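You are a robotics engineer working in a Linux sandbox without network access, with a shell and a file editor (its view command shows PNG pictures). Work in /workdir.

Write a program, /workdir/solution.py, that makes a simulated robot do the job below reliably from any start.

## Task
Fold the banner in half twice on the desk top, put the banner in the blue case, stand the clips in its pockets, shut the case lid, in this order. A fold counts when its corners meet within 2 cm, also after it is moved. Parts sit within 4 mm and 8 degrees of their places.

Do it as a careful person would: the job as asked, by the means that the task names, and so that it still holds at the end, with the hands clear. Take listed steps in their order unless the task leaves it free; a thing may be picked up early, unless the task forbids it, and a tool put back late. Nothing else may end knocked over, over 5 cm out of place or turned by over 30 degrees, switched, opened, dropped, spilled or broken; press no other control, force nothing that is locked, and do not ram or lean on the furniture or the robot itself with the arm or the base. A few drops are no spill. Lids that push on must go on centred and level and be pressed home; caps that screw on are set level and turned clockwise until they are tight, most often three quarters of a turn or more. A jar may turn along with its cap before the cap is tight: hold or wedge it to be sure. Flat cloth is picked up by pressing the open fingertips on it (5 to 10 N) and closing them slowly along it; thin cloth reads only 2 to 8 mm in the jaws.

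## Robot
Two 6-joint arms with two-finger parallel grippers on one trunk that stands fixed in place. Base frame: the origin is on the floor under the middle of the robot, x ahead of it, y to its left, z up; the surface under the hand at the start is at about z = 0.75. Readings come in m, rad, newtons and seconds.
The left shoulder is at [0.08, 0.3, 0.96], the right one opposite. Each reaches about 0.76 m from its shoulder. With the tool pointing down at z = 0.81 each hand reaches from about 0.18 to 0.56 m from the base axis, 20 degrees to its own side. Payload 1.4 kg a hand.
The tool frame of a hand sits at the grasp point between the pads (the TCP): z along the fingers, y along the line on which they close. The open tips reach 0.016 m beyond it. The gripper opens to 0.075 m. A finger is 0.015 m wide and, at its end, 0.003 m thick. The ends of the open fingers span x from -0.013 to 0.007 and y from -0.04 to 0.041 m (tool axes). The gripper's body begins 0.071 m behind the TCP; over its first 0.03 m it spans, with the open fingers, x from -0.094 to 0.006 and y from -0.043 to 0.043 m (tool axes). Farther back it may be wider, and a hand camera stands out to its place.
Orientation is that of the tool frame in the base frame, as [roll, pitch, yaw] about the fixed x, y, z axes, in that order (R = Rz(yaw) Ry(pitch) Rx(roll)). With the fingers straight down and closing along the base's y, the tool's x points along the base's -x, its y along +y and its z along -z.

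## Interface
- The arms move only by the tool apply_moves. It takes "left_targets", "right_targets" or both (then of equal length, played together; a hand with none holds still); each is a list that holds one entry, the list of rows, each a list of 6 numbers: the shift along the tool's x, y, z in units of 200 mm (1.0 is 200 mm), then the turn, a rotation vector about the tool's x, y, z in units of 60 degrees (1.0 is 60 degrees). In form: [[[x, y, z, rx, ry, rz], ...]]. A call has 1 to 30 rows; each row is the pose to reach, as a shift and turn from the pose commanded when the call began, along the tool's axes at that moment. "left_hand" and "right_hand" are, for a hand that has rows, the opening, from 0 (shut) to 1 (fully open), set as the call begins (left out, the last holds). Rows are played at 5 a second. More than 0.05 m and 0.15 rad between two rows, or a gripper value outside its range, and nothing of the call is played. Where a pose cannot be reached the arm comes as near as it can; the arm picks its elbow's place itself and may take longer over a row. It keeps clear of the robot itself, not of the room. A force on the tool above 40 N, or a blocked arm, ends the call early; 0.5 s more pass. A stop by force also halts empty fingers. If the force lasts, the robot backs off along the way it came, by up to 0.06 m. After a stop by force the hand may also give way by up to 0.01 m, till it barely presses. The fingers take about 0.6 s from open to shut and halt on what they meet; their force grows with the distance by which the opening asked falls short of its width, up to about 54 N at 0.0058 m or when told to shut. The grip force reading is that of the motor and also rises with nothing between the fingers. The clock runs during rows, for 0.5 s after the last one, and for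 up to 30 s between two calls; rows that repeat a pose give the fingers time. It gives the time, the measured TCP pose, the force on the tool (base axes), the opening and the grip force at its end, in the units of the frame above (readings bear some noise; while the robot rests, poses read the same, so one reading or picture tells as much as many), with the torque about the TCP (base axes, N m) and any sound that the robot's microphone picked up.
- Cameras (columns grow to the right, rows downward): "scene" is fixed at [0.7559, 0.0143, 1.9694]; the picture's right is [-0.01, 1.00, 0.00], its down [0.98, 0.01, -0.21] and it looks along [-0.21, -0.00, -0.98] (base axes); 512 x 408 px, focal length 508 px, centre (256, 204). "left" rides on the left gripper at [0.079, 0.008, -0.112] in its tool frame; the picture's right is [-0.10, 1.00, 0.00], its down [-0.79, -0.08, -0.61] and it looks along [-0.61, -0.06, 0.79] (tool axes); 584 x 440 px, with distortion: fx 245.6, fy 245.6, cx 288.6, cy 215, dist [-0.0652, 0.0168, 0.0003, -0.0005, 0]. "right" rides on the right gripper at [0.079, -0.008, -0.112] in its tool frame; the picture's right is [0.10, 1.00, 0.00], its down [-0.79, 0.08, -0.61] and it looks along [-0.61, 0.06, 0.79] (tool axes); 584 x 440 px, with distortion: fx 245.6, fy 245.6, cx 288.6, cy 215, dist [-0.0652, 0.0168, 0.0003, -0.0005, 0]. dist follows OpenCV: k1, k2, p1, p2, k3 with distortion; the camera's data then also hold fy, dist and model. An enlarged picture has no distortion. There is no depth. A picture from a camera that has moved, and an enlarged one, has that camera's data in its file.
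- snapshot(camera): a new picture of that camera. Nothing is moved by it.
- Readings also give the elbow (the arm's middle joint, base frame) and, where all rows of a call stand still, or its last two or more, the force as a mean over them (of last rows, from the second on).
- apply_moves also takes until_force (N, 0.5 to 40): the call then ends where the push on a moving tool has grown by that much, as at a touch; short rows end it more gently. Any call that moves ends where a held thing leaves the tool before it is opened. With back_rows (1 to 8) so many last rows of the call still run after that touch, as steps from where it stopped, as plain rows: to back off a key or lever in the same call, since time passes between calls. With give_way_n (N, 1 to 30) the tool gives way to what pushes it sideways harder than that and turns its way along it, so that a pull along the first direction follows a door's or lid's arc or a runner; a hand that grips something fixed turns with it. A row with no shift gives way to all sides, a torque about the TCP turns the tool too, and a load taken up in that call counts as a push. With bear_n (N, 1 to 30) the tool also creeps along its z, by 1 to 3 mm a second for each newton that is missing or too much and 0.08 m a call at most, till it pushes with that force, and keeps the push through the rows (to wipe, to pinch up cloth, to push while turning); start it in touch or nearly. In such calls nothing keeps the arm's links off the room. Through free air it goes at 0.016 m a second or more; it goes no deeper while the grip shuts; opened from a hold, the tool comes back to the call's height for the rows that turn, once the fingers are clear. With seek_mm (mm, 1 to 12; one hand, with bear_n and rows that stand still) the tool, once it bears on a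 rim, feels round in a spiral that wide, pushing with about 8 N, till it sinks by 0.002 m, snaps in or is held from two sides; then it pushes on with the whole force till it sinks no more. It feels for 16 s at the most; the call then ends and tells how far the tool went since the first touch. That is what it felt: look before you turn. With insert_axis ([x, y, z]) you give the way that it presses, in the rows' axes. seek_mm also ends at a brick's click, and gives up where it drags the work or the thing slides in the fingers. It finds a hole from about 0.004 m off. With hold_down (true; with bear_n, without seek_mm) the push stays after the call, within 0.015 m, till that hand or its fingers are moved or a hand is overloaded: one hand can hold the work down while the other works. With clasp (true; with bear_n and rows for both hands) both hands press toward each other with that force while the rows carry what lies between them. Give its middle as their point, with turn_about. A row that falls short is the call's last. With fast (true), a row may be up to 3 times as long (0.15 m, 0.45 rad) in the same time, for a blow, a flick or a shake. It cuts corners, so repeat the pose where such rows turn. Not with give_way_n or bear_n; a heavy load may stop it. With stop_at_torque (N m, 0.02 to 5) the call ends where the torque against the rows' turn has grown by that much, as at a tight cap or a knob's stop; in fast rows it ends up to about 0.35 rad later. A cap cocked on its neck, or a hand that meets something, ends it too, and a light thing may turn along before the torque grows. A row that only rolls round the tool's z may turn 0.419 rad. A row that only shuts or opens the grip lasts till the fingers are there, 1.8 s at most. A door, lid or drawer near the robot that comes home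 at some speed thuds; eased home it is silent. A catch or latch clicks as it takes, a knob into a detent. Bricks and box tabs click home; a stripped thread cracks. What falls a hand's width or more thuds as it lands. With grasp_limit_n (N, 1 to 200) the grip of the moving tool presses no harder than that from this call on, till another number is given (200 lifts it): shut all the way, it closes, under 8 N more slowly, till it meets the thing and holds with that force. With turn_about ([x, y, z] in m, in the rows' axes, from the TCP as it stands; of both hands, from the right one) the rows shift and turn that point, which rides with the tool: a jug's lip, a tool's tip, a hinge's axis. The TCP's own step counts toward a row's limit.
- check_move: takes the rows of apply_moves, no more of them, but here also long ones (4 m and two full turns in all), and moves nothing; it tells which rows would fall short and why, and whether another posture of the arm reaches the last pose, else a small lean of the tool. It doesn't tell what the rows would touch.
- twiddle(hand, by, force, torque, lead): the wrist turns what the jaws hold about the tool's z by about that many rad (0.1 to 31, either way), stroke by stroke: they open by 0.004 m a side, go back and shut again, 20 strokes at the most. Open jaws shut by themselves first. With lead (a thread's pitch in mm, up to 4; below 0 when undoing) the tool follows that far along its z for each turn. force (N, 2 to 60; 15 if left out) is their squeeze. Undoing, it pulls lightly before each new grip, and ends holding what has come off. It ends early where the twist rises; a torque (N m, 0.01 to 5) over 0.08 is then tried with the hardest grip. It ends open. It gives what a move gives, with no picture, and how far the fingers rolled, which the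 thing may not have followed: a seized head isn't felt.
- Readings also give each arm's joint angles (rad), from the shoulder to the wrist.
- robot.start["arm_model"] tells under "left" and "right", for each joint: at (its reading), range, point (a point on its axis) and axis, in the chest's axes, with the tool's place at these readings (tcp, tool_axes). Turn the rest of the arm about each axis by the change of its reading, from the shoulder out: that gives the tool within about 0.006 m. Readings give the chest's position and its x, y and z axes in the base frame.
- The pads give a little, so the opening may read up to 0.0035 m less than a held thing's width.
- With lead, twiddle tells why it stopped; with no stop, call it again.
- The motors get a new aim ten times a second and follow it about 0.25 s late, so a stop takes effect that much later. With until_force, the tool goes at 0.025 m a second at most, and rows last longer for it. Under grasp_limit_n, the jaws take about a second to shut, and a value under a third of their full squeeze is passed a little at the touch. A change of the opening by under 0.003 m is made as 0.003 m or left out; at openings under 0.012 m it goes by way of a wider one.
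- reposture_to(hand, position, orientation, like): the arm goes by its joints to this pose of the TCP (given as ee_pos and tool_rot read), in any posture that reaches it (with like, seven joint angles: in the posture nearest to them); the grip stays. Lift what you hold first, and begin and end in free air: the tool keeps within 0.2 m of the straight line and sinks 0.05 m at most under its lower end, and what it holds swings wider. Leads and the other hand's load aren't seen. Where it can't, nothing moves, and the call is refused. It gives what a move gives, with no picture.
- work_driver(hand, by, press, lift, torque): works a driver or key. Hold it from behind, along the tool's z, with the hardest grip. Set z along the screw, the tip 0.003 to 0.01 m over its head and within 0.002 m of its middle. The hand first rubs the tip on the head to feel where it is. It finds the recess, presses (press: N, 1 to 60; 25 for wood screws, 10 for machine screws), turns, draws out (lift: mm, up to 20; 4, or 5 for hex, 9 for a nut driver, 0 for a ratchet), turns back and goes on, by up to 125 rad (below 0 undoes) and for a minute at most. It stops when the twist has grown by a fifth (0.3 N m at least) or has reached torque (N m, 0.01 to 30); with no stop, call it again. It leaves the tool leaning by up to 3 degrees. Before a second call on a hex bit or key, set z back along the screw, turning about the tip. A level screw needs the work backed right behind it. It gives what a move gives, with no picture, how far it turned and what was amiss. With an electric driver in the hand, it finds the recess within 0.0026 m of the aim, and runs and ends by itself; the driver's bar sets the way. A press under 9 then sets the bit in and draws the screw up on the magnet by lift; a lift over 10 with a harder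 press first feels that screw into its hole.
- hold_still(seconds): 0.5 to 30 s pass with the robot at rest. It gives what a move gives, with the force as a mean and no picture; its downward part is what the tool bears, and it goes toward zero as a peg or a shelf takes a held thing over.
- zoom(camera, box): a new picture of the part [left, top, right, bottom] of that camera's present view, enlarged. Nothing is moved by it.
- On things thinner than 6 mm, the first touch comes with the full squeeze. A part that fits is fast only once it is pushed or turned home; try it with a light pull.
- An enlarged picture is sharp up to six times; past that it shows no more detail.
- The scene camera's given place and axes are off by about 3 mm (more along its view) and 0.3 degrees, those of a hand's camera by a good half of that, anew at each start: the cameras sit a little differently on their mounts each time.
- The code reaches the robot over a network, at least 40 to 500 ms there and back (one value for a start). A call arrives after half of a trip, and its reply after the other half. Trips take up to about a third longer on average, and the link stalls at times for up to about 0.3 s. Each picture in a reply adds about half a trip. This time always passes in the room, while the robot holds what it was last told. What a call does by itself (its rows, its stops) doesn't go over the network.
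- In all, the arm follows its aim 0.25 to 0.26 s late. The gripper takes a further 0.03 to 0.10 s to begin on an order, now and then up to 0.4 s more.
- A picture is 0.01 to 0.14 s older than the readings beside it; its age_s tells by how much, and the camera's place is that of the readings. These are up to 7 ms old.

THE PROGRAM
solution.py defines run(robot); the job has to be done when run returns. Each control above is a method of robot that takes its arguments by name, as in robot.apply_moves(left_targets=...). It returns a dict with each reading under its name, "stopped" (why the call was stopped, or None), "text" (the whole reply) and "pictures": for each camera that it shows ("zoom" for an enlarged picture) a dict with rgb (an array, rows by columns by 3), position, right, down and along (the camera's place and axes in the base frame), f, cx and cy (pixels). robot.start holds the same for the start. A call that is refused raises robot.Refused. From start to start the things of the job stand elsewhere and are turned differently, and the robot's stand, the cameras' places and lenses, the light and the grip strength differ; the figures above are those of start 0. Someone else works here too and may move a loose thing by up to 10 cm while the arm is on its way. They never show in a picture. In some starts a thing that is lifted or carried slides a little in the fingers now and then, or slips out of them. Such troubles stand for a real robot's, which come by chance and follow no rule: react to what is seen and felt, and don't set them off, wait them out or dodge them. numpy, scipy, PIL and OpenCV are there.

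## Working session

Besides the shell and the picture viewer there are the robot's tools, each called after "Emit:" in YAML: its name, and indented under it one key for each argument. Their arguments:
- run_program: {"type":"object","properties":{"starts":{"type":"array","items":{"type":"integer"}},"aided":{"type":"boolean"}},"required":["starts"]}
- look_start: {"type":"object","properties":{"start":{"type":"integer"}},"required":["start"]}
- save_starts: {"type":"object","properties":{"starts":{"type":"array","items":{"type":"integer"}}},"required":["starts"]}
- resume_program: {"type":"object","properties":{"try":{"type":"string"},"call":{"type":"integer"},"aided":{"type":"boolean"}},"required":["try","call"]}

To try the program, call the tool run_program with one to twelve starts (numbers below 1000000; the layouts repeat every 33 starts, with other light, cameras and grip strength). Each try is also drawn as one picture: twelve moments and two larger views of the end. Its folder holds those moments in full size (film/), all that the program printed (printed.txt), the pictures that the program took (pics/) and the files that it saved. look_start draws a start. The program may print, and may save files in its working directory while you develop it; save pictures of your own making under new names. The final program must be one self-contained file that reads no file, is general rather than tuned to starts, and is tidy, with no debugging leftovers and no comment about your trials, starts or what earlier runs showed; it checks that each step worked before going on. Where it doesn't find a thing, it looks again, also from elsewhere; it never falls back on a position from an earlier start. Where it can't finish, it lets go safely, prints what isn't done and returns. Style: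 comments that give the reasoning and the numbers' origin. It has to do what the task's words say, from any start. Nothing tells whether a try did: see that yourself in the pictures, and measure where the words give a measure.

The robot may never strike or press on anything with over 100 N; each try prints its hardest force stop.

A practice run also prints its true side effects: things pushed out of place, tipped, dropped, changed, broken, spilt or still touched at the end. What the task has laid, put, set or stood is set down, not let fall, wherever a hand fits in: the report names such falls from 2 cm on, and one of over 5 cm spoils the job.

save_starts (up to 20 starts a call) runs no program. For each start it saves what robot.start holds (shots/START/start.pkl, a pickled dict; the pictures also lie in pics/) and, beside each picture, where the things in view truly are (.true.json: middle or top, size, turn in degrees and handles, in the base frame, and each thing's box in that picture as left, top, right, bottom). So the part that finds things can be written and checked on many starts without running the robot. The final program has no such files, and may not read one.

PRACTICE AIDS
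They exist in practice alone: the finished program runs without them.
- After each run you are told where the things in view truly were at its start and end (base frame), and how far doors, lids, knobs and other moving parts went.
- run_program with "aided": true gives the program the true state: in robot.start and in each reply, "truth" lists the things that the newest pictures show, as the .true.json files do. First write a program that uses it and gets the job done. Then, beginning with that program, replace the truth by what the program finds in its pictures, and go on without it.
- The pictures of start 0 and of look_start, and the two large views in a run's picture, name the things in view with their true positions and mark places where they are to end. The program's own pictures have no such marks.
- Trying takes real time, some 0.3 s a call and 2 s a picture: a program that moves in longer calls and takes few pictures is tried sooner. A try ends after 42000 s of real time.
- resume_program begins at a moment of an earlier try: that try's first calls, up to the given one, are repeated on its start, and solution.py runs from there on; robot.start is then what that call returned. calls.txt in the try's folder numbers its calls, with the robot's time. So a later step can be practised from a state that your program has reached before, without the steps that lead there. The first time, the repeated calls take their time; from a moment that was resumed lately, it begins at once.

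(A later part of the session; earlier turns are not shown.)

```bash
cd /workdir; cat src/40_eyes.py src/80_lid.py src/45_calibration.py
```

```text
# ---------------------------------------------------------------------------------------------
# Looking
# ---------------------------------------------------------------------------------------------

# Drawn back and aside, the hands hide least of the desk from the scene camera.
PARKED = {hand: (np.array([0.16, 0.5 * SIDE[hand], 1.0]), tool(0.9 * SIDE[hand])) for hand in HANDS}


class Eyes:
    """Takes pictures with the cameras' true places, and keeps track of the case."""

    def __init__(self, robot, arms):
        self.robot, self.arms = robot, arms
        self.overview = Camera(robot.start["pictures"]["scene"])
        self.scene_error = np.zeros(6)
        self.mount_error = {hand: np.zeros(6) for hand in HANDS}
        self.case = self.first_case = None

    def scene(self, points=None):
        """A picture of the scene camera, enlarged to just hold the given points."""
        if points is None:
            camera = Camera(self.robot.snapshot(camera="scene")["pictures"]["scene"])
        else:
            pixels, size = self.overview.pixels(points), np.array(self.overview.rgb.shape[1::-1])
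            low = np.clip(np.floor(pixels.min(0)) - 3, 0, size - 20)
            high = np.clip(np.ceil(pixels.max(0)) + 4, low + 20, size)
            camera = Camera(self.robot.zoom(camera="scene", box=[int(v) for v in (*low, *high)])["pictures"]["zoom"])
        camera = camera.moved(self.scene_error, self.overview.position)
        camera.hidden = self._behind_arms(camera, HANDS)
        return camera

    def from_hand(self, hand):
        arms = self.arms
        camera = Camera(self.robot.snapshot(camera=hand)["pictures"][hand])
        (read_at, read_axes), (point, axes) = arms.reading(hand), arms.pose(hand)
        camera = camera.moved(np.append(point - read_at, turn_between(read_axes, axes)), read_at)
        camera = camera.moved((self.mount_error[hand].reshape(2, 3) @ axes.T).ravel(), point)
        # The outline of fingers and gripper, traced in a picture and taken back into the tool's axes.
        mask = np.zeros(camera.rgb.shape[:2], np.uint8)
        finger = np.array([[0.007, 0, 0.017], [0.007, 0.004, 0.017], [-0.005, 0.016, -0.015], [-0.028, 0.06, -0.038],
                           [-0.045, 0.05, -0.055], [-0.045, 0, -0.04]]) + [0, arms.gap(hand) / 2, 0]
        body = np.array([[x, y, z] for x, z in ((-0.03, -0.038), (-0.06, -0.13)) for y in (-0.075, 0.075)])
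        for part in (finger, finger * [1, -1, 1], body):
            fill_hull(mask, camera.pixels(point + part @ axes.T))
        camera.hidden = cv2.dilate(mask, disc(3)) > 0
        return camera

    def _behind_arms(self, camera, hands):
        """The pixels that the arms may hide, from generous boxes round their links."""
        mask = np.zeros(camera.rgb.shape[:2], np.uint8)
        cube = box_corners([-1] * 3, [1] * 3)
        for hand in hands:
            point, axes = self.arms.pose(hand)
            links = [np.append(ARM_ROOT[hand], SHOULDER_Z), np.array(self.arms.state[hand + "_elbow"]),
                     point - axes @ (WRIST_TO_TCP + [0, 0, WRIST_LINK]), point - axes @ (WRIST_TO_TCP - [0, 0, 0.05])]
            for start, end, girth in zip(links, links[1:], (0.04, 0.04, 0.05)):
                fill_hull(mask, camera.pixels(np.vstack([start + girth * cube, end + girth * cube])))
            half = self.arms.gap(hand) / 2
            fingers = np.vstack([box_corners([-0.013, -half - 0.004, 0], [0.007, half + 0.004, TIP]),
                                 box_corners([-0.085, -0.06, -0.11], [0.006, 0.06, -0.06])])
            for part in (fingers, box_corners([0, -0.03, -0.16], [0.105, 0.03, -0.09])):
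                fill_hull(mask, camera.pixels(point + part @ axes.T))
        return mask > 0

    def find_case(self, camera):
        """Look for the open case all over the desk, and fit it in an enlarged picture. Returns whether it was found."""
        colour = blueness(camera.rgb)
        chart = Chart([0.1, -0.9], [0.8, 0.5], FRAME_TOP, 0.005)
        seen = camera.sample(np.where(camera.hidden, 0, colour - 0.5).astype(np.float32), chart.points)
        # From above it is a blue square with a grey frame round four pockets, and bare desk before and beside it.
        offsets = np.stack(np.meshgrid(*[np.arange(-0.22, 0.221, 0.005)] * 2, indexing="ij"), -1)
        yaws, scores = np.radians(np.arange(-36, 37, 6)), []
        for yaw in yaws:
            x, y = np.moveaxis(offsets @ yawed(yaw)[:2, :2], -1, 0)
            out = np.maximum(abs(x), abs(y)) - CASE_HALF
            pocket = (abs(x - POCKET_X) < POCKET_HALF[0]) & (np.abs(y[..., None] - POCKET_YS).min(-1) < POCKET_HALF[1])
            pattern = np.select([(out > 0.02) & (out < 0.05) & (x < 0), out > 0, pocket, x < DIVIDER_X[0]], [-1, 0, 2, -2], 1)
            scores.append(cv2.filter2D(seen, -1, pattern.astype(np.float32), borderType=cv2.BORDER_CONSTANT))
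        score, yaw = np.max(scores, 0), yaws[np.argmax(scores, 0)]
        peaks = np.argwhere(score == ndimage.maximum_filter(score, 9))
        peaks = sorted(map(tuple, peaks), key=lambda peak: -score[peak])[:6]
        # Other blue things look much the same at this coarse scale; the edges tell them apart.
        fits = [self._fit_case(camera, Case(*chart.points[peak][:2], yaw[peak]), (8, 5, 3)) for peak in peaks]
        if not self.check_case(max(fits, key=lambda fit: fit[1])[0]):
            return False
        self.first_case = self.first_case or self.case
        return True

    def check_case(self, *guesses):
        """Fit the case, which is light and may have been pushed, in an enlarged picture. Returns whether it fits."""
        camera = self.scene(guesses[0].point(box_corners([-0.18, -0.17, 0], [0.2, 0.17, 0.1])))
        camera.hidden |= covered(camera.rgb)
        case, match = max((self._fit_case(camera, guess, (12, 6, 3)) for guess in guesses), key=lambda fit: fit[1])
        log('case', mm(case.place), np.degrees([case.yaw, case.lid]).round(1), round(match, 2))
        if match > 0.5:
            self.case = case
        return match > 0.5

    @staticmethod
    def _fit_case(camera, guess, reaches):
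        numbers, _, match = fit_edges(lambda v: (Case(*v).solid(), camera), [*guess.place, guess.yaw, guess.lid],
                                      [0.03, 0.03, 0.2, 0.05], blueness(camera.rgb), reaches, camera.hidden)
        return Case(*numbers), match

    def register(self, camera, pivot, spread, reaches):
        """How a camera has to be shifted and turned to see the case where it stands."""
        solid = self.case.solid()
        return fit_edges(lambda change: (solid, camera.moved(change, pivot)), np.zeros(6), spread,
                         blueness(camera.rgb), reaches, camera.hidden)

    def case_from(self, hand, camera):
        """The case's origin and axes as they are to a hand, from its picture; None if the case isn't made out."""
        point, camera = self.arms.pose(hand)[0], copy(camera)
        camera.hidden = camera.hidden | covered(camera.rgb)
        change, _, match = self.register(camera, point, [0.006] * 3 + [0.02] * 3, (14, 8, 4, 3))
        log('  case from hand', mm(change[:3]), np.degrees(change[3:]).round(1), round(match, 2))
        # The hand truly is elsewhere by that change, so to the hand the case seems off the other way.
        back = turn(-change[3:])
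        origin = point + back @ (at(self.case.place, 0) - point - change[:3])
        return (origin, back @ yawed(self.case.yaw)) if match > 0.45 else None

    def desk(self, low, high):
        """An enlarged picture of a part of the desk."""
        return self.without_lid(self.scene(box_corners(at(low, 0), at(high, 0.03))))

    def without_lid(self, camera):
        """The picture with the lid masked, whose purple label and orange tab are like banner and clips."""
        mask = camera.hidden.astype(np.uint8)
        for length, half in ((LID_LENGTH, CASE_HALF), (TAB_END + 0.015, TAB_HALF + 0.015)):
            spots = product(np.linspace(0, length, 7), np.linspace(-half, half, 7), (-0.005, 0.005))
            points = np.array([self.case.on_lid(*spot) for spot in spots])
            in_view = (points - camera.position) @ camera.axes[:, 2] > 0.35 * np.linalg.norm(points - camera.position, axis=1)
            if in_view.any():
                fill_hull(mask, camera.pixels(points[in_view]))
        camera.hidden = mask > 0
        return camera

    def banner(self, camera=None):
        """The banner as it lies on the desk to the left of the case."""
        low, high = self.first_case.place + [-0.21, 0.1], self.first_case.place + [0.36, 0.84]
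        return BannerView(camera or self.desk(low, high), low, high)

    def banner_near(self, hand, place, height, reach=0.13):
        """The banner round a place, as that hand's camera shows it."""
        view = BannerView(self.without_lid(self.from_hand(hand)), place - reach, place + reach, height)
        dbg_near(view, hand)
        return view

    def clips(self, camera=None):
        """The clips on the desk to the left of the case."""
        low, high = self.first_case.place + [-0.2, 0.14], self.first_case.place + [0.42, 0.95]
        camera = camera or self.desk(low, high)
        clips = [fit_clip(camera, place, mask) for place, mask in orange_patches(camera) if ((low < place) & (place < high)).all()]
        log('clips', [(mm(c.place), round(np.degrees(c.yaw)), round(c.match, 2)) for c in clips])
        return [clip for clip in clips if clip.match > 0.25]

    def clips_at_case(self):
        """The pockets in which a clip is seated, and the other clips in the case and before it."""
        case = self.case
        camera = self.desk(*np.sort(case.point([[-0.18, -0.16, 0], [0.1, 0.16, 0]])[:, :2], 0))
        filled, astray = [], []
        for place, mask in orange_patches(camera):
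            y = case.local(at(place, 0))[1]
            pocket = min(POCKET_YS, key=lambda pocket: abs(pocket - y))
            if norm(place - case.point([POCKET_X, pocket, 0])[:2]) < 0.02 and seated_in(camera, at(case.place, 0), yawed(case.yaw), pocket):
                filled.append(pocket)
            elif abs(y) < 0.14:
                astray.append(fit_clip(camera, place, mask, CASE_FLOOR))
        log('clips at case', filled, [(mm(self.case.local(at(c.place, 0))[:2] - [POCKET_X, 0]), round(np.degrees(c.yaw)), round(c.match, 2)) for c in astray])
        return filled, astray
# ---------------------------------------------------------------------------------------------
# The lid
# ---------------------------------------------------------------------------------------------

TAB_GRIP = 0.273  # from the hinge; the fingertips, 12 mm past this, then miss the lid's edge as the tab swings round
MOST_PRESS = 36  # newtons, just under the arm's own force stop


class LidHand(Crew):
    """Takes the tab by its sides, so that it can pivot between the pads, and eases the lid down."""

    def on_tab(self, angle, shift, back=0.0):
        """The right hand's pose with the ends of its pads on the tab, drawn back along the fingers by so much."""
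        tab = Case(*self.case.place, self.case.yaw, angle).on_lid(TAB_GRIP) + shift
        for tilt in np.arange(0.7 * min(angle, 1.0), 1.5, 0.02):
            axes = tool(self.case.yaw, tilt)
            point = tab - axes @ [-0.003, 0, 0.004]
            if joint_room("right", point, axes) > 0.12:
                break
        return point - back * axes[:, 2], axes

    def tab_in(self, camera, angle):
        """The shift from its expected place at which a picture shows the tab's end, with the lid at this angle; or None."""
        case, near = Case(*self.case.place, self.case.yaw, angle), np.zeros(camera.rgb.shape[:2], np.uint8)
        corners = product((LID_LENGTH - 0.015, TAB_END + 0.03), (-2 * TAB_HALF, 2 * TAB_HALF))
        fill_hull(near, camera.pixels([case.on_lid(*corner) for corner in corners]))
        red, blue, _ = tints(camera.rgb)
        # Red over blue measures under 0.4 on the desk and, as it shines, 0.7 to 1.7 on the tab, which fills a sixth of this patch.
        near = (near > 0) & ~camera.hidden
        least = max(0.5, 0.7 * np.percentile(np.append((red - blue)[near], 0), 92))
        orange = cv2.morphologyEx((near & (red - blue > least)).astype(np.uint8), cv2.MORPH_OPEN, disc(1))
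        if orange.sum() < 50:
            return None
        hinge = case.on_lid(0)
        radial, sideways, normal = (case.on_lid(*step) - hinge for step in np.eye(3))
        rays = camera.rays(np.argwhere(orange)[:, ::-1])
        points = camera.position - hinge + rays * ((hinge - camera.position) @ normal / (rays @ normal))[:, None]
        sides, end = np.percentile(points @ sideways, [1, 99]), np.percentile(points @ radial, 98)
        log('tab', mm(sides), mm(end))
        return sides.mean() * sideways + (end - TAB_END) * radial if abs(np.ptp(sides) - 2 * TAB_HALF) < 0.012 else None

    def take_tab(self):
        """The open fingers leave 7 mm on each side of the tab, so the hand comes to rest and looks twice on its way in.

        Returns the tab's shift if the fingers have it, else None.
        """
        arms, lid, shift = self.arms, self.case.lid, np.zeros(3)
        self.travel({"right": self.on_tab(lid, shift, 0.07)}, {"right": FULL_GAP}, wait=3)
        for back in (0.035, 0.03):
            shift = self.tab_in(self.eyes.from_hand("right"), lid)
            if shift is None:
                return None
            arms.go("right", self.on_tab(lid, shift, back), speed=0.08, wait=1)
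            arms.settle(["right"], 0.0015, 3)
        stopped = arms.go("right", self.on_tab(lid, shift), speed=0.05, wait=1)
        dbg_lid(self, 'at tab', shift)
        if not stopped and norm(arms.pose("right")[0] - arms.aim["right"][0]) < 0.009:
            arms.grip({"right": 0.0}, grasp_limit_n=25)
        return shift if TAB_HALF < arms.gap("right") < 2 * TAB_HALF + 0.006 else None

    def lower(self):
        arms, shift = self.arms, self.take_tab()
        if shift is not None:
            path = [self.on_tab(share * self.case.lid + 0.04, share * shift) for share in np.linspace(1, 0, 19)[1:]]
            arms.go("right", *path, speed=[0.13] * 16 + [0.08] * 2)
            dbg_lid(self, 'down', shift)
        arms.grip({"right": FULL_GAP})
        point, axes = arms.aim["right"]
        arms.go("right", within_reach("right", (point - 0.05 * axes[:, 2], axes)), speed=0.12)

    def press(self, shift):
        """Press the lid home, within the case's outline so that the case doesn't tip. Returns whether it is home."""
        arms, clicks = self.arms, self.arms.clicks
        spot, axes = self.case.point([0.015 - CASE_HALF, 0, HINGE[2] + 0.002 + TIP]) + shift, tool(self.case.yaw)
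        self.travel({"right": (spot + UP * 0.04, axes)}, {"right": 0.0}, wait=2)
        for depth in np.arange(0, 0.1, 0.008):
            stopped = arms.go("right", (spot - UP * depth, axes), speed=0.03)
            log('lid press', mm(depth), mm(arms.pose("right")[0] - spot), arms.state['right_force'], arms.clicks)
            if stopped or arms.clicks > clicks or arms.state["right_force"][2] > MOST_PRESS - 5:
                break
        # Resting on its catch, the lid's edge stands 12 mm higher than when it is home.
        home = arms.clicks > clicks or arms.pose("right")[0][2] < spot[2] + 0.003
        arms.go("right", (spot + UP * 0.05, axes), speed=0.1)
        return home

    def lid_down(self):
        """The tab's shift if the lid is down, which it shows by lying before the case; else None."""
        self.park()
        shift = self.tab_in(self.eyes.scene(self.case.point(box_corners([-0.2, -0.15, 0], [0.15, 0.15, 0.05]))), 0.0)
        # With the lid up, the clips show next to that place.
        return shift if shift is not None and norm(shift) < 0.02 else None

    def shut_lid(self):
        for _ in range(5):
            clicks, shift = self.arms.clicks, self.lid_down()
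            if shift is None:
                guesses = [Case(*self.case.place, self.case.yaw, np.radians(angle)) for angle in (85, 95, 105)]
                if not self.eyes.check_case(*guesses):
                    self.locate_case()
                self.lower()
                shift = self.lid_down()
            if shift is not None:
                self.case.lid = 0.0
                if (self.arms.clicks > clicks or self.press(shift)) and self.lid_down() is not None:
                    return
        raise Trouble("the lid would not shut")
# ---------------------------------------------------------------------------------------------
# Calibration: the hands lie several degrees from where they read, almost wholly through zero errors
# of the joints. A few looks at the case from each hand tell these, and the cameras' own errors.
# ---------------------------------------------------------------------------------------------

# Places of the TCP in the case's frame and the spots looked at: near ones first, all well above banner and clips.
VIEWPOINTS = {
    "right": [([-0.11, 0.0, 0.16], [-0.03, 0.0, 0.0]), ([-0.03, -0.12, 0.14], [-0.02, 0.0, 0.0]),
              ([-0.08, 0.27, 0.16], [-0.02, 0.0, 0.0])],
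    "left": [([-0.12, 0.22, 0.17], [-0.02, 0.0, 0.0]), ([0.03, 0.3, 0.17], [0.0, 0.0, 0.0]),
             ([-0.12, 0.46, 0.2], [0.0, 0.0, 0.0])],
}


def looking_pose(hand, point, target):
    """A pose at the point whose camera has the target in the half of its picture that the fingers leave free."""
    way = target - point - UP * 0.11
    yaw = bearing(way)
    out = outward(hand, point)
    yaw = out + np.clip(wrap(yaw - out), -1.6, 1.6)
    tilt = max(0.0, np.arctan2(norm(way[:2]) + 0.08, -way[2]) - 0.35)
    return within_reach(hand, (point, tool(yaw, min(tilt, 0.8))))


class Calibration:
    """A linear least-squares estimate of the case's place, the scene camera's error and each arm's errors."""

    def __init__(self, eyes):
        self.eyes, self.case = eyes, eyes.case
        mount = [0.0017] * 3 + [0.003] * 3
        spread = np.concatenate([[0.03, 0.03, 0.05], [0.003] * 3 + [0.005] * 3, [0.035] * 6, mount, [0.035] * 6, mount])
        self.normal, self.pull = np.diag(spread**-2.0), np.zeros(len(spread))
        self.slots = {"scene": slice(3, 9), "left": slice(9, 21), "right": slice(21, 33)}
        self.errors = np.zeros(len(spread))

    def add(self, name, effect, pivot, change, covariance):
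        """Take in that a camera, as now corrected, still needed this change to fit the case."""
        rows = np.zeros((6, len(self.errors)))
        rows[:, self.slots[name]] = effect
        rows[:2, :2] = -np.eye(2)
        rows[:, 2] = -np.array([*across(pivot[:2] - self.case.place), 0, 0, 0, 1])
        weighted = rows.T @ np.linalg.inv(covariance)
        self.normal += weighted @ rows
        self.pull += weighted @ (change + rows @ self.errors)
        self.errors = np.linalg.solve(self.normal, self.pull)
        eyes = self.eyes
        eyes.case = Case(*self.case.place + self.errors[:2], self.case.yaw + self.errors[2])
        eyes.scene_error = self.errors[self.slots["scene"]]
        for hand in HANDS:
            zero_error, eyes.mount_error[hand] = self.errors[self.slots[hand]].reshape(2, 6)
            eyes.arms.set_zero_error(hand, zero_error)

    def add_scene(self):
        eyes = self.eyes
        camera = eyes.scene(eyes.case.point(box_corners([-0.15, -0.15, 0], [0.2, 0.15, 0.1])))
        change, covariance, found = eyes.register(camera, camera.position, [0.02] * 6, (6, 3))
        log('cal scene', (change[:3]*1000).round(1), np.degrees(change[3:]).round(2), round(found, 2))
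        if found > 0.4:
            self.add("scene", np.eye(6), camera.position, change, covariance)

    def add_view(self, hand, first):
        """Returns whether the case was made out."""
        eyes, arms = self.eyes, self.eyes.arms
        camera, (point, axes) = eyes.from_hand(hand), arms.pose(hand)
        # Before the first view is in, the picture may be thirty pixels off: several guesses are followed up.
        guesses = [np.zeros(6)]
        if first:
            guesses += [np.append(np.zeros(3), 0.06 * sign * axis) for axis in camera.axes.T for sign in (1, -1)]
        for guess in guesses:
            change, covariance, found = eyes.register(camera.moved(guess, point), point, [0.015] * 3 + [0.08] * 3,
                                                      (24, 14, 8, 4, 3) if first else (10, 6, 4, 3))
            log('cal', hand, (change[:3]*1000).round(1), np.degrees(change[3:]+guess[3:]).round(2), round(found, 2))
            if found > 0.6:
                effect = jacobian(hand, arms.joints(hand))
                # Backlash, largest in the first joint, makes each posture a little different.
                play = effect @ np.diag(np.array([0.006, 0.003, 0.003, 0.003, 0.003, 0.003])**2) @ effect.T
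                self.add(hand, np.hstack([effect, np.kron(np.eye(2), axes)]), point, change + guess, covariance + play)
                return True
        return False


def calibrate(eyes):
    arms = eyes.arms
    calibration = Calibration(eyes)
    calibration.add_scene()
    for hand in ("right", "left"):
        seen = 0
        for place, target in VIEWPOINTS[hand]:
            arms.go(hand, looking_pose(hand, eyes.case.point(place), eyes.case.point(target)), gap=0.0, speed=0.4, wait=1)
            seen += calibration.add_view(hand, seen == 0)
        arms.go(hand, PARKED[hand], speed=0.4)
```

```bash
cd /workdir; cat dev/dbg.py dev/e22.py; cat dev/mock.py
```

```text
import time as _time, pickle as _pickle
_T0=_time.time()
_A=[None]
def log(*x):
    t=_A[0].state['time'] if _A[0] else 0
    with open('log.txt','a') as f: print(f"[{t}|{_time.time()-_T0:.0f}]",*x,file=f)
def thing(r,name): return [t for t in r.get('truth',[]) if t['name']==name]
def show(a,tag,hands=HANDS):
    _A[0]=a
    for h in hands:
        p,R=a.pose(h)
        log(tag,h[0],p.round(3),'err',np.round((p-a.aim[h][0])*1000).astype(int),np.round(np.degrees(turn_between(a.aim[h][1],R))).astype(int),'F',a.state[h+'_force'],'gap',a.gap(h),(a.state['stopped'] or '')[:90])
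def mm(v): return str(np.round(np.asarray(v)*1000).astype(int).tolist()).replace(' ','')
def corners(r):
    t=thing(r,'banner')
    return np.array(t[0]['own_corners']) if t else None
def ban(r,tag=''):
    t=thing(r,'banner')
    if t:
        C=np.array(t[0]['own_corners'])
        log('  ban',tag,mm(C-[0,0,.75]),t[0].get('lies_open'),mm(t[0]['top_z']-.75),mm([norm(C[i]-C[(i+1)%4]) for i in range(4)])); return C
def hung(s,tag,hand='left'):
    s.eyes.robot.snapshot(camera='scene'); C=corners(s.eyes.robot.last)
    if C is not None and tag in('single','taut'): log('  ',tag,[mm(np.linalg.norm(C-fingertips(s.arms.pose(h)),axis=1)/10) for h in ([hand] if tag=='single' else HANDS)])
    elif C is not None: log('  ',tag,mm((C-s.arms.pose(hand)[0])/10),mm([norm(C[i]-C[(i+1)%4]) for i in range(4)]))
def proj0(c,p):
    d=np.array(p)-c['position']; z=d@c['along']
    return np.array([c['cx']+c['f']*(d@c['right'])/z,c['cy']+c['f']*(d@c['down'])/z])
def zoom_at(robot,c,p,half):
    u=proj0(c,p); r=half*c['f']/((np.array(p)-c['position'])@c['along'])
    box=[max(0,int(u[0]-r)),max(0,int(u[1]-r)),min(512,int(u[0]+r)),min(408,int(u[1]+r))]
    return robot.zoom(camera='scene',box=box)
def lean(hand,p,yaw=None,tmin=0.0,room=0.2):
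    o=outward(hand,p)
    for t in np.arange(tmin,1.5,0.05):
        R=tool(o if yaw is None else yaw,t,o)
        if joint_room(hand,np.array(p),R)>room: return np.array(p),R
    log('unreachable',hand,p); return np.array(p),tool(o if yaw is None else yaw,0.6,o)
import re as _re
CAP=[400]
class TimeUp(BaseException): pass
class Spy:
    "keeps the truth of the last picture"
    def __init__(s,r): s.r=r; s.start=r.start; s.last=r.start; s.Refused=r.Refused; s.n=0; s.t=0; s.ex=''
    def __getattr__(s,k):
        f=getattr(s.r,k)
        def g(*a,**kw):
            out=f(*a,**kw); s.n+=1
            s.t=out.get('time',getattr(s,'t',0))
            if out.get('pictures'): s.last=out
            if out.get('stopped'): log('STOP',out['stopped'].split(';')[0].replace('stopped in ','').replace('the force on the tool passed its limit at','FORCE')[:70],*([] if 'left the tool' in out['stopped'] else [(out[h+'_ee_pos'],out[h+'_force'],np.round(out[h+'_joint angles'],2).tolist(),len(kw.get(h+'_targets',[[]])[0]),np.round(kw.get(h+'_targets',[[[0]]])[0][-1],2).tolist()) for h in HANDS if h+' hand' in out['stopped']]))
            if k not in('snapshot','zoom'):
                ex=[l for l in out.get('text','').splitlines() if l.strip() and not _re.match(r'(time|left_|right_|chest|stopped)',l) and 'stopped in row' not in l and 'joints allow' not in l and 'stops so far' not in l]
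                if ex and ' '.join(ex)!=getattr(s,'ex',''): s.ex=' '.join(ex); log('TEXT',s.n,s.ex[:330])
            if s.t>CAP[0]: raise TimeUp()
            return out
        return g
def run(robot):
    import traceback
    try: main(Spy(robot))
    except TimeUp: log('TIME UP')
    except Exception: log(traceback.format_exc()[-900:])
_N=[0]
def save_view(v,label=''):
    im=np.ascontiguousarray(v.camera.sample(v.camera.rgb,v.chart.points)[...,::-1])
    px=lambda p:tuple(int(round(x)) for x in ((p-v.chart.low)/v.chart.cell)[::-1])
    if v.found:
        for p in v.line[::3]: cv2.circle(im,px(p),0,(0,255,0),-1)
        for t in v.tips:
            col=(0,255,255)
            for e in t.edges: cv2.line(im,px(t.place),px(t.place+e*0.02),col,1)
            cv2.putText(im,f'{np.degrees(t.angle):.0f}',px(t.place-0.016*t.inward),0,0.6,col,2)
    cv2.putText(im,label+f' A={v.area:.3f}',(3,im.shape[0]-8),0,0.7,(255,255,255),2)
    _N[0]+=1; cv2.imwrite(f'view{_N[0]:02d}.jpg',im)
CK={}
def checkpoint(tag,a,e,extra=None):
    A={k:v for k,v in vars(a).items() if k!='robot'}; A['state']={k:v for k,v in a.state.items() if k not in('pictures','truth')}
    E={k:v for k,v in vars(e).items() if k not in('robot','arms','overview','case','first_case')}
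    ov=dict(vars(e.overview)); ov['rgb']=e.overview.rgb.shape
    _pickle.dump(dict(n=a.robot.n,A=A,E=E,ov=ov,case=vars(e.case),first=vars(e.first_case),extra=extra,t=a.robot.t),open(f'ck_{tag}.pkl','wb'))
    log('checkpoint',tag,a.robot.n)
def restore(robot):
    import base64
    cks=[_pickle.loads(base64.b64decode(v)) for v in CK.values()]
    c=min(cks,key=lambda c:abs(c['t']-robot.start['time'])); log('restored',c['n'],c['t'],robot.start['time'])
    def mk(cls,d): o=cls.__new__(cls); vars(o).update(d); return o
    a=mk(Arms,c['A']); a.robot=robot; e=mk(Eyes,c['E']); e.robot,e.arms=robot,a
    e.overview=mk(Camera,c['ov']); e.overview.rgb=np.zeros(c['ov']['rgb'],np.uint8); e.case=mk(Case,c['case']); e.first_case=mk(Case,c['first'])
    robot.n=c['n']; _A[0]=a; robot.extra=c['extra']
    return a,e
def begin(robot):
    if CK and robot.start.get('time',1)>0: return restore(robot)
    a=Arms(robot); _A[0]=a; e=Eyes(robot,a)
    a.follow({k:[(a.aim[k][0]+[0,0,0.04],a.aim[k][1]),PARKED[k]] for k in HANDS},speed=0.4)
    Crew(a,e).locate_case(); calibrate(e); checkpoint('cal',a,e)
    return a,e
def start_no():
    import os,re
    return os.getcwd()
def which(robot):
    "layout number from the truth"
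    b=thing(robot.start,'banner')[0]['own_corners'][0]
    return min(LAYOUTS,key=lambda k:norm(np.array(LAYOUTS[k])-b))
def tclips(robot): log('  true',[(t['centre'],t['yaw'],t['tilt']) for t in robot.last.get('truth',[]) if 'clip' in t['name'] or t['name']=='blue case'])
LAYOUTS={0: [0.41, 0.13, 0.774], 1: [0.371, 0.095, 0.752], 2: [0.264, 0.204, 0.766], 3: [0.355, 0.111, 0.76], 4: [0.384, 0.037, 0.776], 5: [0.43, -0.028, 0.779], 6: [0.461, 0.215, 0.751], 7: [0.455, 0.172, 0.764], 8: [0.339, 0.218, 0.768], 9: [0.455, 0.103, 0.768], 10: [0.451, 0.269, 0.766], 11: [0.374, 0.198, 0.764], 12: [0.416, 0.285, 0.763], 13: [0.463, 0.358, 0.768], 14: [0.434, 0.213, 0.751], 15: [0.409, 0.361, 0.765], 16: [0.43, -0.039, 0.76], 17: [0.359, 0.042, 0.765], 18: [0.434, 0.183, 0.754], 19: [0.412, 0.157, 0.77], 20: [0.351, 0.272, 0.754], 21: [0.394, 0.184, 0.766], 22: [0.449, 0.252, 0.764], 23: [0.359, 0.181, 0.765], 24: [0.354, 0.311, 0.776], 25: [0.341, 0.253, 0.765], 26: [0.44, 0.336, 0.768], 27: [0.438, 0.376, 0.759], 28: [0.355, 0.179, 0.762], 29: [0.404, -0.034, 0.76], 30: [0.4, 0.203, 0.773], 31: [0.424, 0.162, 0.751], 32: [0.388, 0.235, 0.758]}
def dbg_view(v,s): save_view(v); ban(s.eyes.robot.last)
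def dbg_hung(s,*a): hung(s,*a)
_V={}
def dbg_near(v,hand): _V[hand]=v
def dbg_corner(ex,c,hand):
    v=_V[hand]
    log('  corner',hand[0],'exp',mm(ex.place),'got',c and (mm(c.place-ex.place),mm(c.missing)))
    im=np.ascontiguousarray(v.camera.sample(v.camera.rgb,v.chart.points)[...,::-1])
    px=lambda p:tuple(int(round(x)) for x in ((p-v.chart.low)/v.chart.cell)[::-1])
    if v.found:
        for p in v.line[v.seen][::3]: cv2.circle(im,px(p),0,(0,255,0),-1)
    cv2.circle(im,px(ex.place),2,(255,255,0),-1)
    if c: cv2.circle(im,px(c.place),2,(0,0,255),-1)
    _N[0]+=1; cv2.imwrite(f'corner{_N[0]:02d}.jpg',im)
def dbg_pinch(s,ps,tag):
    a=s.arms
    for p in ps:
        q,R=a.pose(p.hand); t=fingertips((q,R))-fingertips(p.pose(0))
        p.note=(getattr(p,'note','') if tag!='press' else '')+f" {tag} {1000*t[:2]@p.closing:.0f},{1000*t[:2]@across(p.closing):.0f},{1000*t[2]:.0f}"
        if tag=='up': log('pinch',p.hand[0],mm(p.tip.place),f'ang {np.degrees(p.tip.angle):.0f} yaw {np.degrees(p.yaw):.0f} tilt {p.tilt:.1f} askew {np.degrees(np.arccos(min(1,p.closing@p.tip.inward))):.0f}',p.note,'gap',a.gap(p.hand))
        if tag=='up': s.eyes.robot.snapshot(camera=p.hand)
def inlane(C,lane): return mm([[*lane.local(c[:2]-lane.origin),c[2]-.75] for c in C])
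def dbg_release(s,tag,lane,places):
    a=s.arms
    if tag in('down','open','pinched'):
        for h in HANDS:
            if stride(a.aim[h],PARKED[h])>.01: s.eyes.robot.snapshot(camera=h)
    C=corners(s.eyes.robot.last)
    if tag=='down': log('  tips',[(inlane([fingertips(a.pose(h))],lane),places and mm(lane.local(fingertips(a.pose(h))[:2]-places[h])),round(np.degrees(yaw_of(a.pose(h)[1])-lane.slant)),round(float(np.arccos(-a.pose(h)[1][2,2])),2)) for h in HANDS])
    if C is not None: log('  ',tag,inlane(C,lane))
def truth_now(s):
    s.eyes.robot.snapshot(camera='scene'); return corners(s.eyes.robot.last)
def dbg_halves(s,tag,lane):
    C=truth_now(s)
    if C is None: return
    m=(fingertips(s.arms.pose('left'))+fingertips(s.arms.pose('right')))/2
    log('  ',tag,mm([[*lane.local((c-m)[:2]),(c-m)[2]] for c in C]),'span',mm(s.span()))
def dbg_single(s,hand,lane):
    C=truth_now(s); s.eyes.robot.snapshot(camera=hand)
    if C is None: return
    m=fingertips(s.arms.pose(hand)); log('   hung1',mm([[*lane.local((c-m)[:2]),(c-m)[2]] for c in C]),'gap',s.arms.gap(hand))
def dbg_fold(s,n,lane):
    C=corners(s.eyes.robot.last)
    if C is None: return True
    if n==1:
        i=np.argsort(C[:,:2]@lane.left); e=[]
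        for k in (i[2:],i[:2]):
            k=k[np.argsort(C[k,2])]; e.append(C[k[1]]-C[k[0]])
        worst=max(map(norm,e)); log('FOLD1 true',mm(worst),'top-bottom l,r',[mm([*lane.local(x[:2]),x[2]]) for x in e],inlane(C,lane))
    else:
        worst=max(norm(p-q) for p in C for q in C); log('FOLD%d true'%n,mm(worst),inlane(C,lane))
    checkpoint(f'fold{n}',s.arms,s.eyes,(lane.origin,lane.slant))
    return worst<(.045 if n==1 else .08)
def corner_state(s,sheet,tag,shots=True):
    C=corners(s.eyes.robot.last); T=sheet.corners(0,LONG)+sheet.corners(SHORT,LONG); out=[]; bad=[]
    if C is None: return []
    for name,t in zip(('nl','nr','fl','fr'),T):
        i=int(np.argmin(np.linalg.norm(C[:,:2]-t.place,axis=1))); lack=sheet.view.lack(t.place)
        out.append(f'{name}{i}:{1000*lack:.0f}/{1000*norm(C[i,:2]-t.place):.0f}/{1000*(C[i,2]-.75):.0f}')
        if lack>0.009: bad.append((name,t,C[i]))
    log('CORNERS',tag,' '.join(out),'far',mm([sheet.view.lack(sheet.point(SHORT,k*LONG/6)) for k in(1,0,-1)]))
    return bad
def dbg_pocket(s,pocket):
    T=s.eyes.robot.last.get('truth',[]); c=[t for t in T if t['name']=='blue case']
    cl=[t for t in T if 'clip' in t['name']]
    if cl:
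        q=s.arms.pose('right')[0]; t=min(cl,key=lambda t:norm(np.array(t['centre'])-q))
        o=np.array(c[0]['centre'][:2]) if c else s.case.place
        log('    true',mm(np.array(t['centre'])-[o[0]+POCKET_X,o[1]+pocket,.769]),t['yaw'],t['tilt'],c and (c[0]['centre'][:2],c[0]['yaw']),'F',s.arms.state['right_force'])
def dbg_steps(s,pocket,steps):
    if not getattr(s,'stepwise',False): yield steps; return
    for part in (steps[:2],steps[2:3],steps[3:4],steps[4:]):
        yield part
        if part[-1] is not steps[-1]: s.eyes.robot.snapshot(camera='right'); dbg_pocket(s,pocket)
def dbg_lid(s,tag,shift):
    s.eyes.robot.snapshot(camera='right'); a=s.arms
    log('lid',tag,'shift',mm(shift),'err',mm(a.pose('right')[0]-a.aim['right'][0]),'gap',a.gap('right'),a.state['right_force'],[(t['name'],t.get('now'),t.get('centre')) for t in s.eyes.robot.last.get('truth',[]) if t['name'] in('case lid','blue case')])
def dbg_seated(s,pocket):
    cam=s.eyes.from_hand('right'); case=s.eyes.case_from('right',cam); dbg_pocket(s,pocket)
    if case: seated_in(cam,*case,pocket)
_K=[0]
def shot(e,hand,p,r,tag):
    "zoomed picture round p with the true corners drawn in"
    robot=e.robot
    if hand=='scene':
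        cam=e.scene(box_corners(np.array(p)-[r,r,0],np.array(p)+[r,r,0.01]))
    else:
        a=e.arms; c0=e.from_hand(hand); u=np.clip(c0.pixels(np.array(p)),r,[584-r,440-r])
        cam=Camera(robot.zoom(camera=hand,box=[int(u[0]-r),int(u[1]-r),int(u[0]+r),int(u[1]+r)])['pictures']['zoom'])
        (ra,rx),(pt,ax)=a.reading(hand),a.pose(hand)
        cam=cam.moved(np.append(pt-ra,turn_between(rx,ax)),ra); cam=cam.moved((e.mount_error[hand].reshape(2,3)@ax.T).ravel(),pt)
    im=np.clip(cam.rgb[...,::-1]*1.4,0,255).astype(np.uint8).copy(); C=ban(robot.last,tag)
    for c in ([] if C is None else C):
        u,v=(tuple(int(x) for x in np.clip(cam.pixels(q),-999,1999)) for q in (c,at(c,0))); cv2.circle(im,u,3,(0,0,255),-1); cv2.line(im,u,v,(0,255,0),1)
    cv2.putText(im,tag,(3,22),0,.7,(0,255,255),2); _K[0]+=1; cv2.imwrite(f'shot{_K[0]:02d}.jpg',im); return C
def dbg_kind(s,tips,view):
    k=s.kind
    if not k or norm(tips[0].place-tips[1].place)<LONG-0.045 or view.area<.8*LONG*SHORT: return None
    sh=Sheet(view,0.0); off=(0.06,0.035)[k-1]
    T=[sh.ends(0,side*(sh.width/2-off))[1] for side in (1,-1)]
    pair=s.best_pair([T],*((ON_FLAT,PLEAT),(ON_TIP,(0.0,0.3,3.0)))[k-1])
    log('KIND',k,bool(pair))
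    if pair: s.least_long=0.1
    return pair
def chisel(s,sheet,t):
    a=s.arms; mid=sheet.point(SHORT/2); out=unit(t.place-mid); hand='left' if (t.place-mid)@sheet.left>0 else 'right'; oth=OTHER[hand]
    lack=sheet.view.lack(t.place); start=t.place-out*min(2*lack+0.025,0.11); end=t.place+0.005*out
    o=outward(hand,end); yaw=o+np.clip(wrap(bearing(out)-o),-1.7,1.7); tilt=0.5*max(0,np.cos(yaw-bearing(out)))
    P=lambda p,z:fingertips_at(hand,at(p,z),tool(yaw,0.5,bearing(out)) if out[0]>0 else tool(o,0.25,bearing(out)))
    for back in (0,0.04,0.08,0.12,None):
        if back is None: log('no chisel'); return
        h=mid-back*out; H=lambda z:fingertips_at(oth,at(h,z),tool(outward(oth,h)))
        if all(between_arms({hand:P(p,z),oth:H(z)})>ARM_ROOM and s.case.clearance(hand,P(p,z))>0.008 and joint_room(hand,*P(p,z))>0.05 and off_trunk(hand,P(p,z))>0.005 for p in(start,end) for z in(0,.04)) and joint_room(oth,*H(0))>0.05: break
    if s.travel({hand:P(start,0.04),oth:H(0.04)},{hand:0,oth:0.05},0.1): return
    a.follow({hand:[P(start,-0.012)],oth:[H(-0.025)]},0.07); a.go(hand,P(end,-0.01),speed=0.06)
    a.follow({hand:[P(end,0.05)],oth:[H(0.05)]},0.12); s.park(); log('chisel',hand,mm(start),mm(end))
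def dbg_sheet(s,sheet,again):
    if sheet.view.area<0.8*LONG*SHORT: return sheet
    bad=corner_state(s,sheet,'pass' if again else 'last')
    for name,t,c in bad: shot2(s.eyes,t,f'{s.arms.state["time"]:.0f} {name}')
    if not again and sheet.width>LONG-0.03:
        over=[t for name,t,c in bad if c[2]>.7525 and sheet.view.lack(t.place)<0.05]
        for t in over[:2]: chisel(s,sheet,t)
        if over:
            sheet=Sheet(s.look(),0.0)
            for name,t,c in corner_state(s,sheet,'chiselled'): shot2(s.eyes,t,f'{s.arms.state["time"]:.0f} {name} ch')
    return sheet
def shot2(e,t,tag):
    global log
    keep,log=log,lambda *x:None
    try: shot(e,'scene',at(t.place+0.03*t.inward,0),0.055,tag)
    finally: log=keep
def dbg_view(v,s): save_view(v,f"{s.arms.state['time']:.0f}")
def main(robot):
    CAP[0]=500
    n=which(robot); a,e=begin(robot)
    clips,cloth=ClipHands(a,e),Stower(a,e)
    S=[0,1,2,4,5,6,7,11,13,16,22,24]; k=S.index(n) if n in S else n
    cloth.kind=k%3; cloth.beats=(0,3)[k%2]; cloth.flat_lane=None
    log('variant',cloth.kind,cloth.beats)
    for attempt in range(4):
        flat=cloth.spread(8,clips.clear_lane)
        if not flat: break
        checkpoint('flat',a,e)
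        strip=cloth.fold_once(flat)
        packet=strip and cloth.fold_again(strip)
        if packet and (a.state['time']>350 or k%4==0):
            log('STOW RESULT',cloth.stow(packet)); break
    cloth.let_go()
"""kinematic mock: python3 dev/mock.py START  (runs solution.py)"""
import sys,os,pickle,json,time
os.environ["OMP_NUM_THREADS"]=os.environ["OPENBLAS_NUM_THREADS"]="1"
os.makedirs('/tmp/mock',exist_ok=True)
exec(open('/workdir/solution.py').read())
np.set_printoptions(precision=3,suppress=True,linewidth=200)
class Mock:
    class Refused(Exception): pass
    def __init__(s,n,clipsonly=False):
        s.start=pickle.load(open(f'/workdir/shots/{n}/start.pkl','rb'))
        T=json.load(open(f'/workdir/shots/{n}/pics/000_scene.true.json'))['things']; s.start['truth']=T
        l=[x for x in T if x['name']=='case lid'][0]; s.case=Case(l['pivot'][0]-.131,l['pivot'][1],0)
        s.clips=[[np.array([*x['centre'][:2],.75]),yawed(np.radians(x['yaw']))] for x in T if 'clip' in x['name']]
        s.cmd={h:(np.array(s.start[h+'_ee_pos']),Rotation.from_euler('xyz',s.start[h+'_tool_rot']).as_matrix()) for h in HANDS}
        s.q={h:joints_for(h,*s.cmd[h])[0] for h in HANDS}; s.gap={h:.075 for h in HANDS}; s.held={}; s.t=0
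        s.cam={}
        for h in HANDS:
            p=s.start['pictures'][h]; o,R=s.cmd[h]; s.cam[h]=(R.T@(np.array(p['position'])-o),[R.T@np.array(p[k]) for k in('right','down','along')])
        s.o=s.case.place+[-.175,0]; s.stage=0; s.minclear=1
        s.polys=[[(.12,.47),(.18,.48),(.25,.53),(.33,.5),(.33,.38),(.2,.4),(.17,.45)],[(.12,.24),(.17,.3),(.15,.5),(.07,.5),(.06,.32)],
                 [(.26,.2),(.26,.68),(.03,.53),(.08,.44),(.03,.36)],[(.04,.19),(.3,.22),(.3,.56),(.04,.59)],[(.04,.19),(.34,.19),(.34,.59),(.04,.59)],[(.04,.19),(.19,.19),(.19,.59),(.04,.59)],[(.04,.19),(.19,.19),(.19,.39),(.04,.39)],[(.13,-.1),(.28,-.1),(.28,.1),(.13,.1)]]
    def lp(s,P): return np.array([s.lane.point(*p) for p in P])
    def stripes(s):
        return []
    def poly(s):
        if s.stage==0: return np.array(s.polys[0])+s.o
        if s.stage==1: return pose_for(s.holder,s.q[s.holder])[0][:2]+SIDE[s.holder]*np.array([(0,-.36),(.06,-.26),(.04,-.12),(-.04,-.12),(-.06,-.26)])
        if s.stage==2: return s.lp([(.24,-.25),(.24,.25),(0,.085),(.06,0),(0,-.085)])
        if s.stage==3: return s.lp([(0,-.21),(.297,-.21),(.297,.21),(0,.21)] if s.passes>=int(os.environ.get('PASS',1)) else [(0,-.19),(.02,-.21),(.25,-.21),(.297,-.16),(.297,-.1),(.28,-.07),(.297,-.03),(.297,.17),(.26,.21),(0,.21)])
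        if s.stage==4: return s.lp([(0,-.21),(.147,-.21),(.147,.21),(0,.21)])
        if s.stage==5: return s.lp([(0,-.074),(.205,-.074),(.205,.074),(0,.074)])
        return np.array([(.131,-.1),(.281,-.1),(.281,.1),(.131,.1)])+s.o
    def state(s):
        r=dict(time=round(s.t,1),stopped=None,text='',pictures={})
        for h in HANDS:
            p,R=pose_for(h,s.q[h]); r.update({h+'_ee_pos':p.tolist(),h+'_tool_rot':Rotation.from_matrix(R).as_euler('xyz').tolist(),h+'_finger_gap':s.gap[h],h+'_force':[0,0,0],h+'_joint angles':[0]*7,h+'_elbow':arm_spheres(h,(p,R))[0][0].tolist()})
        return r
    def reposture_to(s,hand,position,orientation,like=None):
        s.cmd[hand]=(np.array(position),Rotation.from_euler('xyz',orientation).as_matrix()); s.q[hand]=joints_for(hand,*s.cmd[hand])[0]; s.t+=1; return s.state()
    def hold_still(s,seconds): s.t+=seconds; return s.state()
    def apply_moves(s,**k):
        n=0
        for h in HANDS:
            p,R=pose_for(h,s.q[h])
            if h+'_hand' in k and k[h+'_hand']*.075>0.001 and h not in s.held: s.gap[h]=k[h+'_hand']*.075
            if h+'_hand' in k:
                assert h+'_targets' in k
                g=k[h+'_hand']*.075
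                if g==0 and s.gap[h]>0.001 and h not in s.held:
                    near=[c for c in s.clips if norm(c[0]+[0,0,.025]-p)<.03]
                    if near: c=near[0]; s.held[h]=(c,R.T@(c[0]-p),R.T@c[1]); s.gap[h]=.024
                    elif p[2]<.79: s.held[h]='cloth'; s.gap[h]=.002; s.stage+= s.stage in(0,5)
                    elif norm(p-s.case.on_lid(.27))<.02: s.held[h]='lid'; s.gap[h]=.06
                    else: s.gap[h]=0
                elif g>0:
                    s.held.pop(h,None)
                    s.gap[h]=g
            if h+'_targets' in k:
                rows=np.array(k[h+'_targets'][0]); assert 1<=len(rows)<=30 and n in(0,len(rows)); n=len(rows); o,A=s.cmd[h]; last=(o,A)
                for r in rows:
                    pose=(o+A@r[:3]*.2,A@turn(r[3:]*np.pi/3))
                    if stride(last,pose)>(.15 if k.get('fast') else .05): raise s.Refused('row too long')
                    last=pose; q=joints_for(h,*pose)[0]; s.q[h]=np.clip(s.q[h],q-JOINT_DRAG/.8,q+JOINT_DRAG/.8); now=pose_for(h,s.q[h])
                    if s.held.get(h)=='lid': v=s.case.local(now[0])-HINGE; s.case.lid=np.arctan2(v[2],-v[0]); s.case.lid*=s.case.lid>.15
                    c=s.case.clearance(h,now,False)
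                    if c<0.01 and s.held.get(h)!='lid' and s.case.lid>1: log('MOCK near lid',h,round(c,3),now[0].round(3))
                    low=arm_spheres(h,now); z=(low[0][:,2]-low[1])[[5,6,7,8,9,14,15]].min()
                    if z<.757: log('MOCK low',h,round(z,3))
                    bb=np.linalg.norm(np.maximum(np.abs(low[0]-[0,0,.45])-[.163,.44,.4],0),axis=1)-low[1]
                    if bb.min()<0.005: log('MOCK beam',h,round(bb.min(),3),bb.argmin())
                s.cmd[h]=last
                if isinstance(s.held.get(h),tuple): c,dp,dR=s.held[h]; p,R=pose_for(h,s.q[h]); c[0],c[1]=p+R@dp,R@dR; c[0][2]=max(c[0][2],.754 if norm(p[:2]-s.case.place)<.16 else .75)
        a,b=(arm_spheres(h,pose_for(h,s.q[h])) for h in HANDS); d=(np.linalg.norm(a[0][:,None]-b[0],axis=-1)-a[1][:,None]-b[1]).min()
        if d<0.01: log('MOCK arms near',round(d,3))
        s.t+=.2*n+.7; return s.state()
    def render(s,pic,shape):
        pic=dict(pic,rgb=np.zeros(shape+(3,),np.uint8)); c=Camera(pic)
        px=np.stack(np.meshgrid(np.arange(shape[1]),np.arange(shape[0])),-1).reshape(-1,2); rays=c.rays(px)
        rgb=np.tile([150.,135,110],(len(px),1)); depth=np.full(len(px),np.inf)
        cs=s.case.solid()
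        if s.stage>=6: k=np.flatnonzero((cs.paints==1)&(abs(cs.halves[:,1]-POCKET_HALF[1])<1e-4)); cs.middles[k,2]-=.0075
        parts=[(cs,[(150,150,160),(50,95,190)])]+[(CLIP.placed(*k),[0,(210,110,45)]) for k in s.clips]
        parts.append((Solid.of([([-.28,-.025,-.002],[-.258,.025,.002],1)],.01).placed(s.case.point(HINGE),turn([0,s.case.lid,0])),[0,(210,110,45)]))
        for so,col in parts:
            P=c.pixels(so.edges()[0]); m=((px>P.min(0)-9)&(px<P.max(0)+9)).all(1); i=np.flatnonzero(m)
            if len(i)==0: continue
            pa,d=so.trace(c.position,rays[i]); hit=d<depth[i]
            for v in (0,1): rgb[i[hit&(pa==v)]]=col[v]
            depth[i[hit]]=d[hit]
        m=np.zeros(shape,np.uint8); P=s.poly(); P=np.vstack([np.linspace(a,b,9) for a,b in zip(P,np.roll(P,-1,0))]); cv2.fillPoly(m,[(c.pixels([at(p,.003) for p in P])*8).round().astype(np.int32)],1,shift=3)
        rgb[(m.ravel()>0)&((depth==np.inf)|(s.stage>=6))]=(85,50,140)
        for P in s.stripes():
            m=np.zeros(shape,np.uint8); P=s.lp(P); P=np.vstack([np.linspace(a,b,9) for a,b in zip(P,np.roll(P,-1,0))]); cv2.fillPoly(m,[(c.pixels([at(p,.003) for p in P])*8).round().astype(np.int32)],1,shift=3)
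            rgb[(m.ravel()>0)&(depth==np.inf)]=(170,160,190)
        pic['rgb']=cv2.GaussianBlur(rgb.reshape(shape+(3,)),(0,0),.7).astype(np.uint8); return pic
    def reply(s,k,pic):
        s.t+=.2; P=s.poly()
        return dict(time=round(s.t,1),pictures={k:pic},stopped=None,text='',truth=[dict(name='banner',own_corners=[at(p,0.004).round(3).tolist() for p in (P[[0,0,3,3]] if s.stage==4 else P[[0]*4] if s.stage>=5 else P[[0,2,7,9]] if len(P)==10 else P[:4])],lies_open=0,top_z=0)]+[dict(name='clip',centre=c[0].round(4).tolist(),yaw=round(np.degrees(bearing(c[1][:,0]))),tilt=0) for c in s.clips])
    def snapshot(s,camera):
        pic=dict(s.start['pictures'][camera])
        if camera!='scene':
            p,R=pose_for(camera,s.q[camera]); o,ax=s.cam[camera]; pic.update(position=p+R@o,right=R@ax[0],down=R@ax[1],along=R@ax[2])
        return s.reply(camera,s.render(pic,pic['rgb'].shape[:2]))
    def zoom(s,camera,box):
        p=dict(s.start['pictures']['scene']); k=min(512/(box[2]-box[0]),408/(box[3]-box[1]))
        p['f']*=k; p['cx']=(p['cx']-box[0])*k; p['cy']=(p['cy']-box[1])*k
        if 'fy' in p: p['fy']*=k
        return s.reply('zoom',s.render(p,(int(k*(box[3]-box[1])),int(k*(box[2]-box[0])))))
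_sp=ClothHands.span; ClothHands.span=lambda s:min(_sp(s),(0.39 if M.tails<2 else 0.475) if M.stage<2 else 0.38)
_ly=Spreader.lay; _tt=Spreader.take_tail; _sm=Spreader.smooth; _bl=Folder.best_lane; _ps=Folder.plan_second_fold; _rl=Folder.release
def ly(s,grasp):
    r=_ly(s,grasp)
    if r: M.lane=r; M.stage=min(M.stage+1,3); log('MOCK stage',M.stage,'lane',mm(M.lane.origin-M.o),round(M.lane.slant,2))
    return r
def tt(s,h): M.holder=h; M.tails+=1; return _tt(s,h)
def sm(s,sheet): _sm(s,sheet); M.passes+=1
def bl(s,*k): r=_bl(s,*k); M.next=r[0]; return r
def ps(s,*k): r=_ps(s,*k); M.next=r[1]; return r
def rl(s,ways,opening=0.06):
    _rl(s,ways,opening)
    if opening==0.04: M.lane=M.next; M.stage+=1
Spreader.lay=ly; Spreader.take_tail=tt; Spreader.smooth=sm; Folder.best_lane=bl; Folder.plan_second_fold=ps; Folder.release=rl; Mock.tails=Mock.passes=0; Mock.holder='left'
n=int(sys.argv[1]); os.makedirs(f'/tmp/mock/{n}',exist_ok=True); os.chdir(f'/tmp/mock/{n}'); os.system('rm -f log.txt view*')
M=Mock(n); M.stage=int(sys.argv[2]) if len(sys.argv)>2 else 0
cv2.setNumThreads(1)
if os.environ.get('CLOTH'): ClipHands.stand_clips=ClipHands.clear_lane=LidHand.shut_lid=lambda s:None
run(M); print(open('log.txt').read() if os.path.exists('log.txt') else '')
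```

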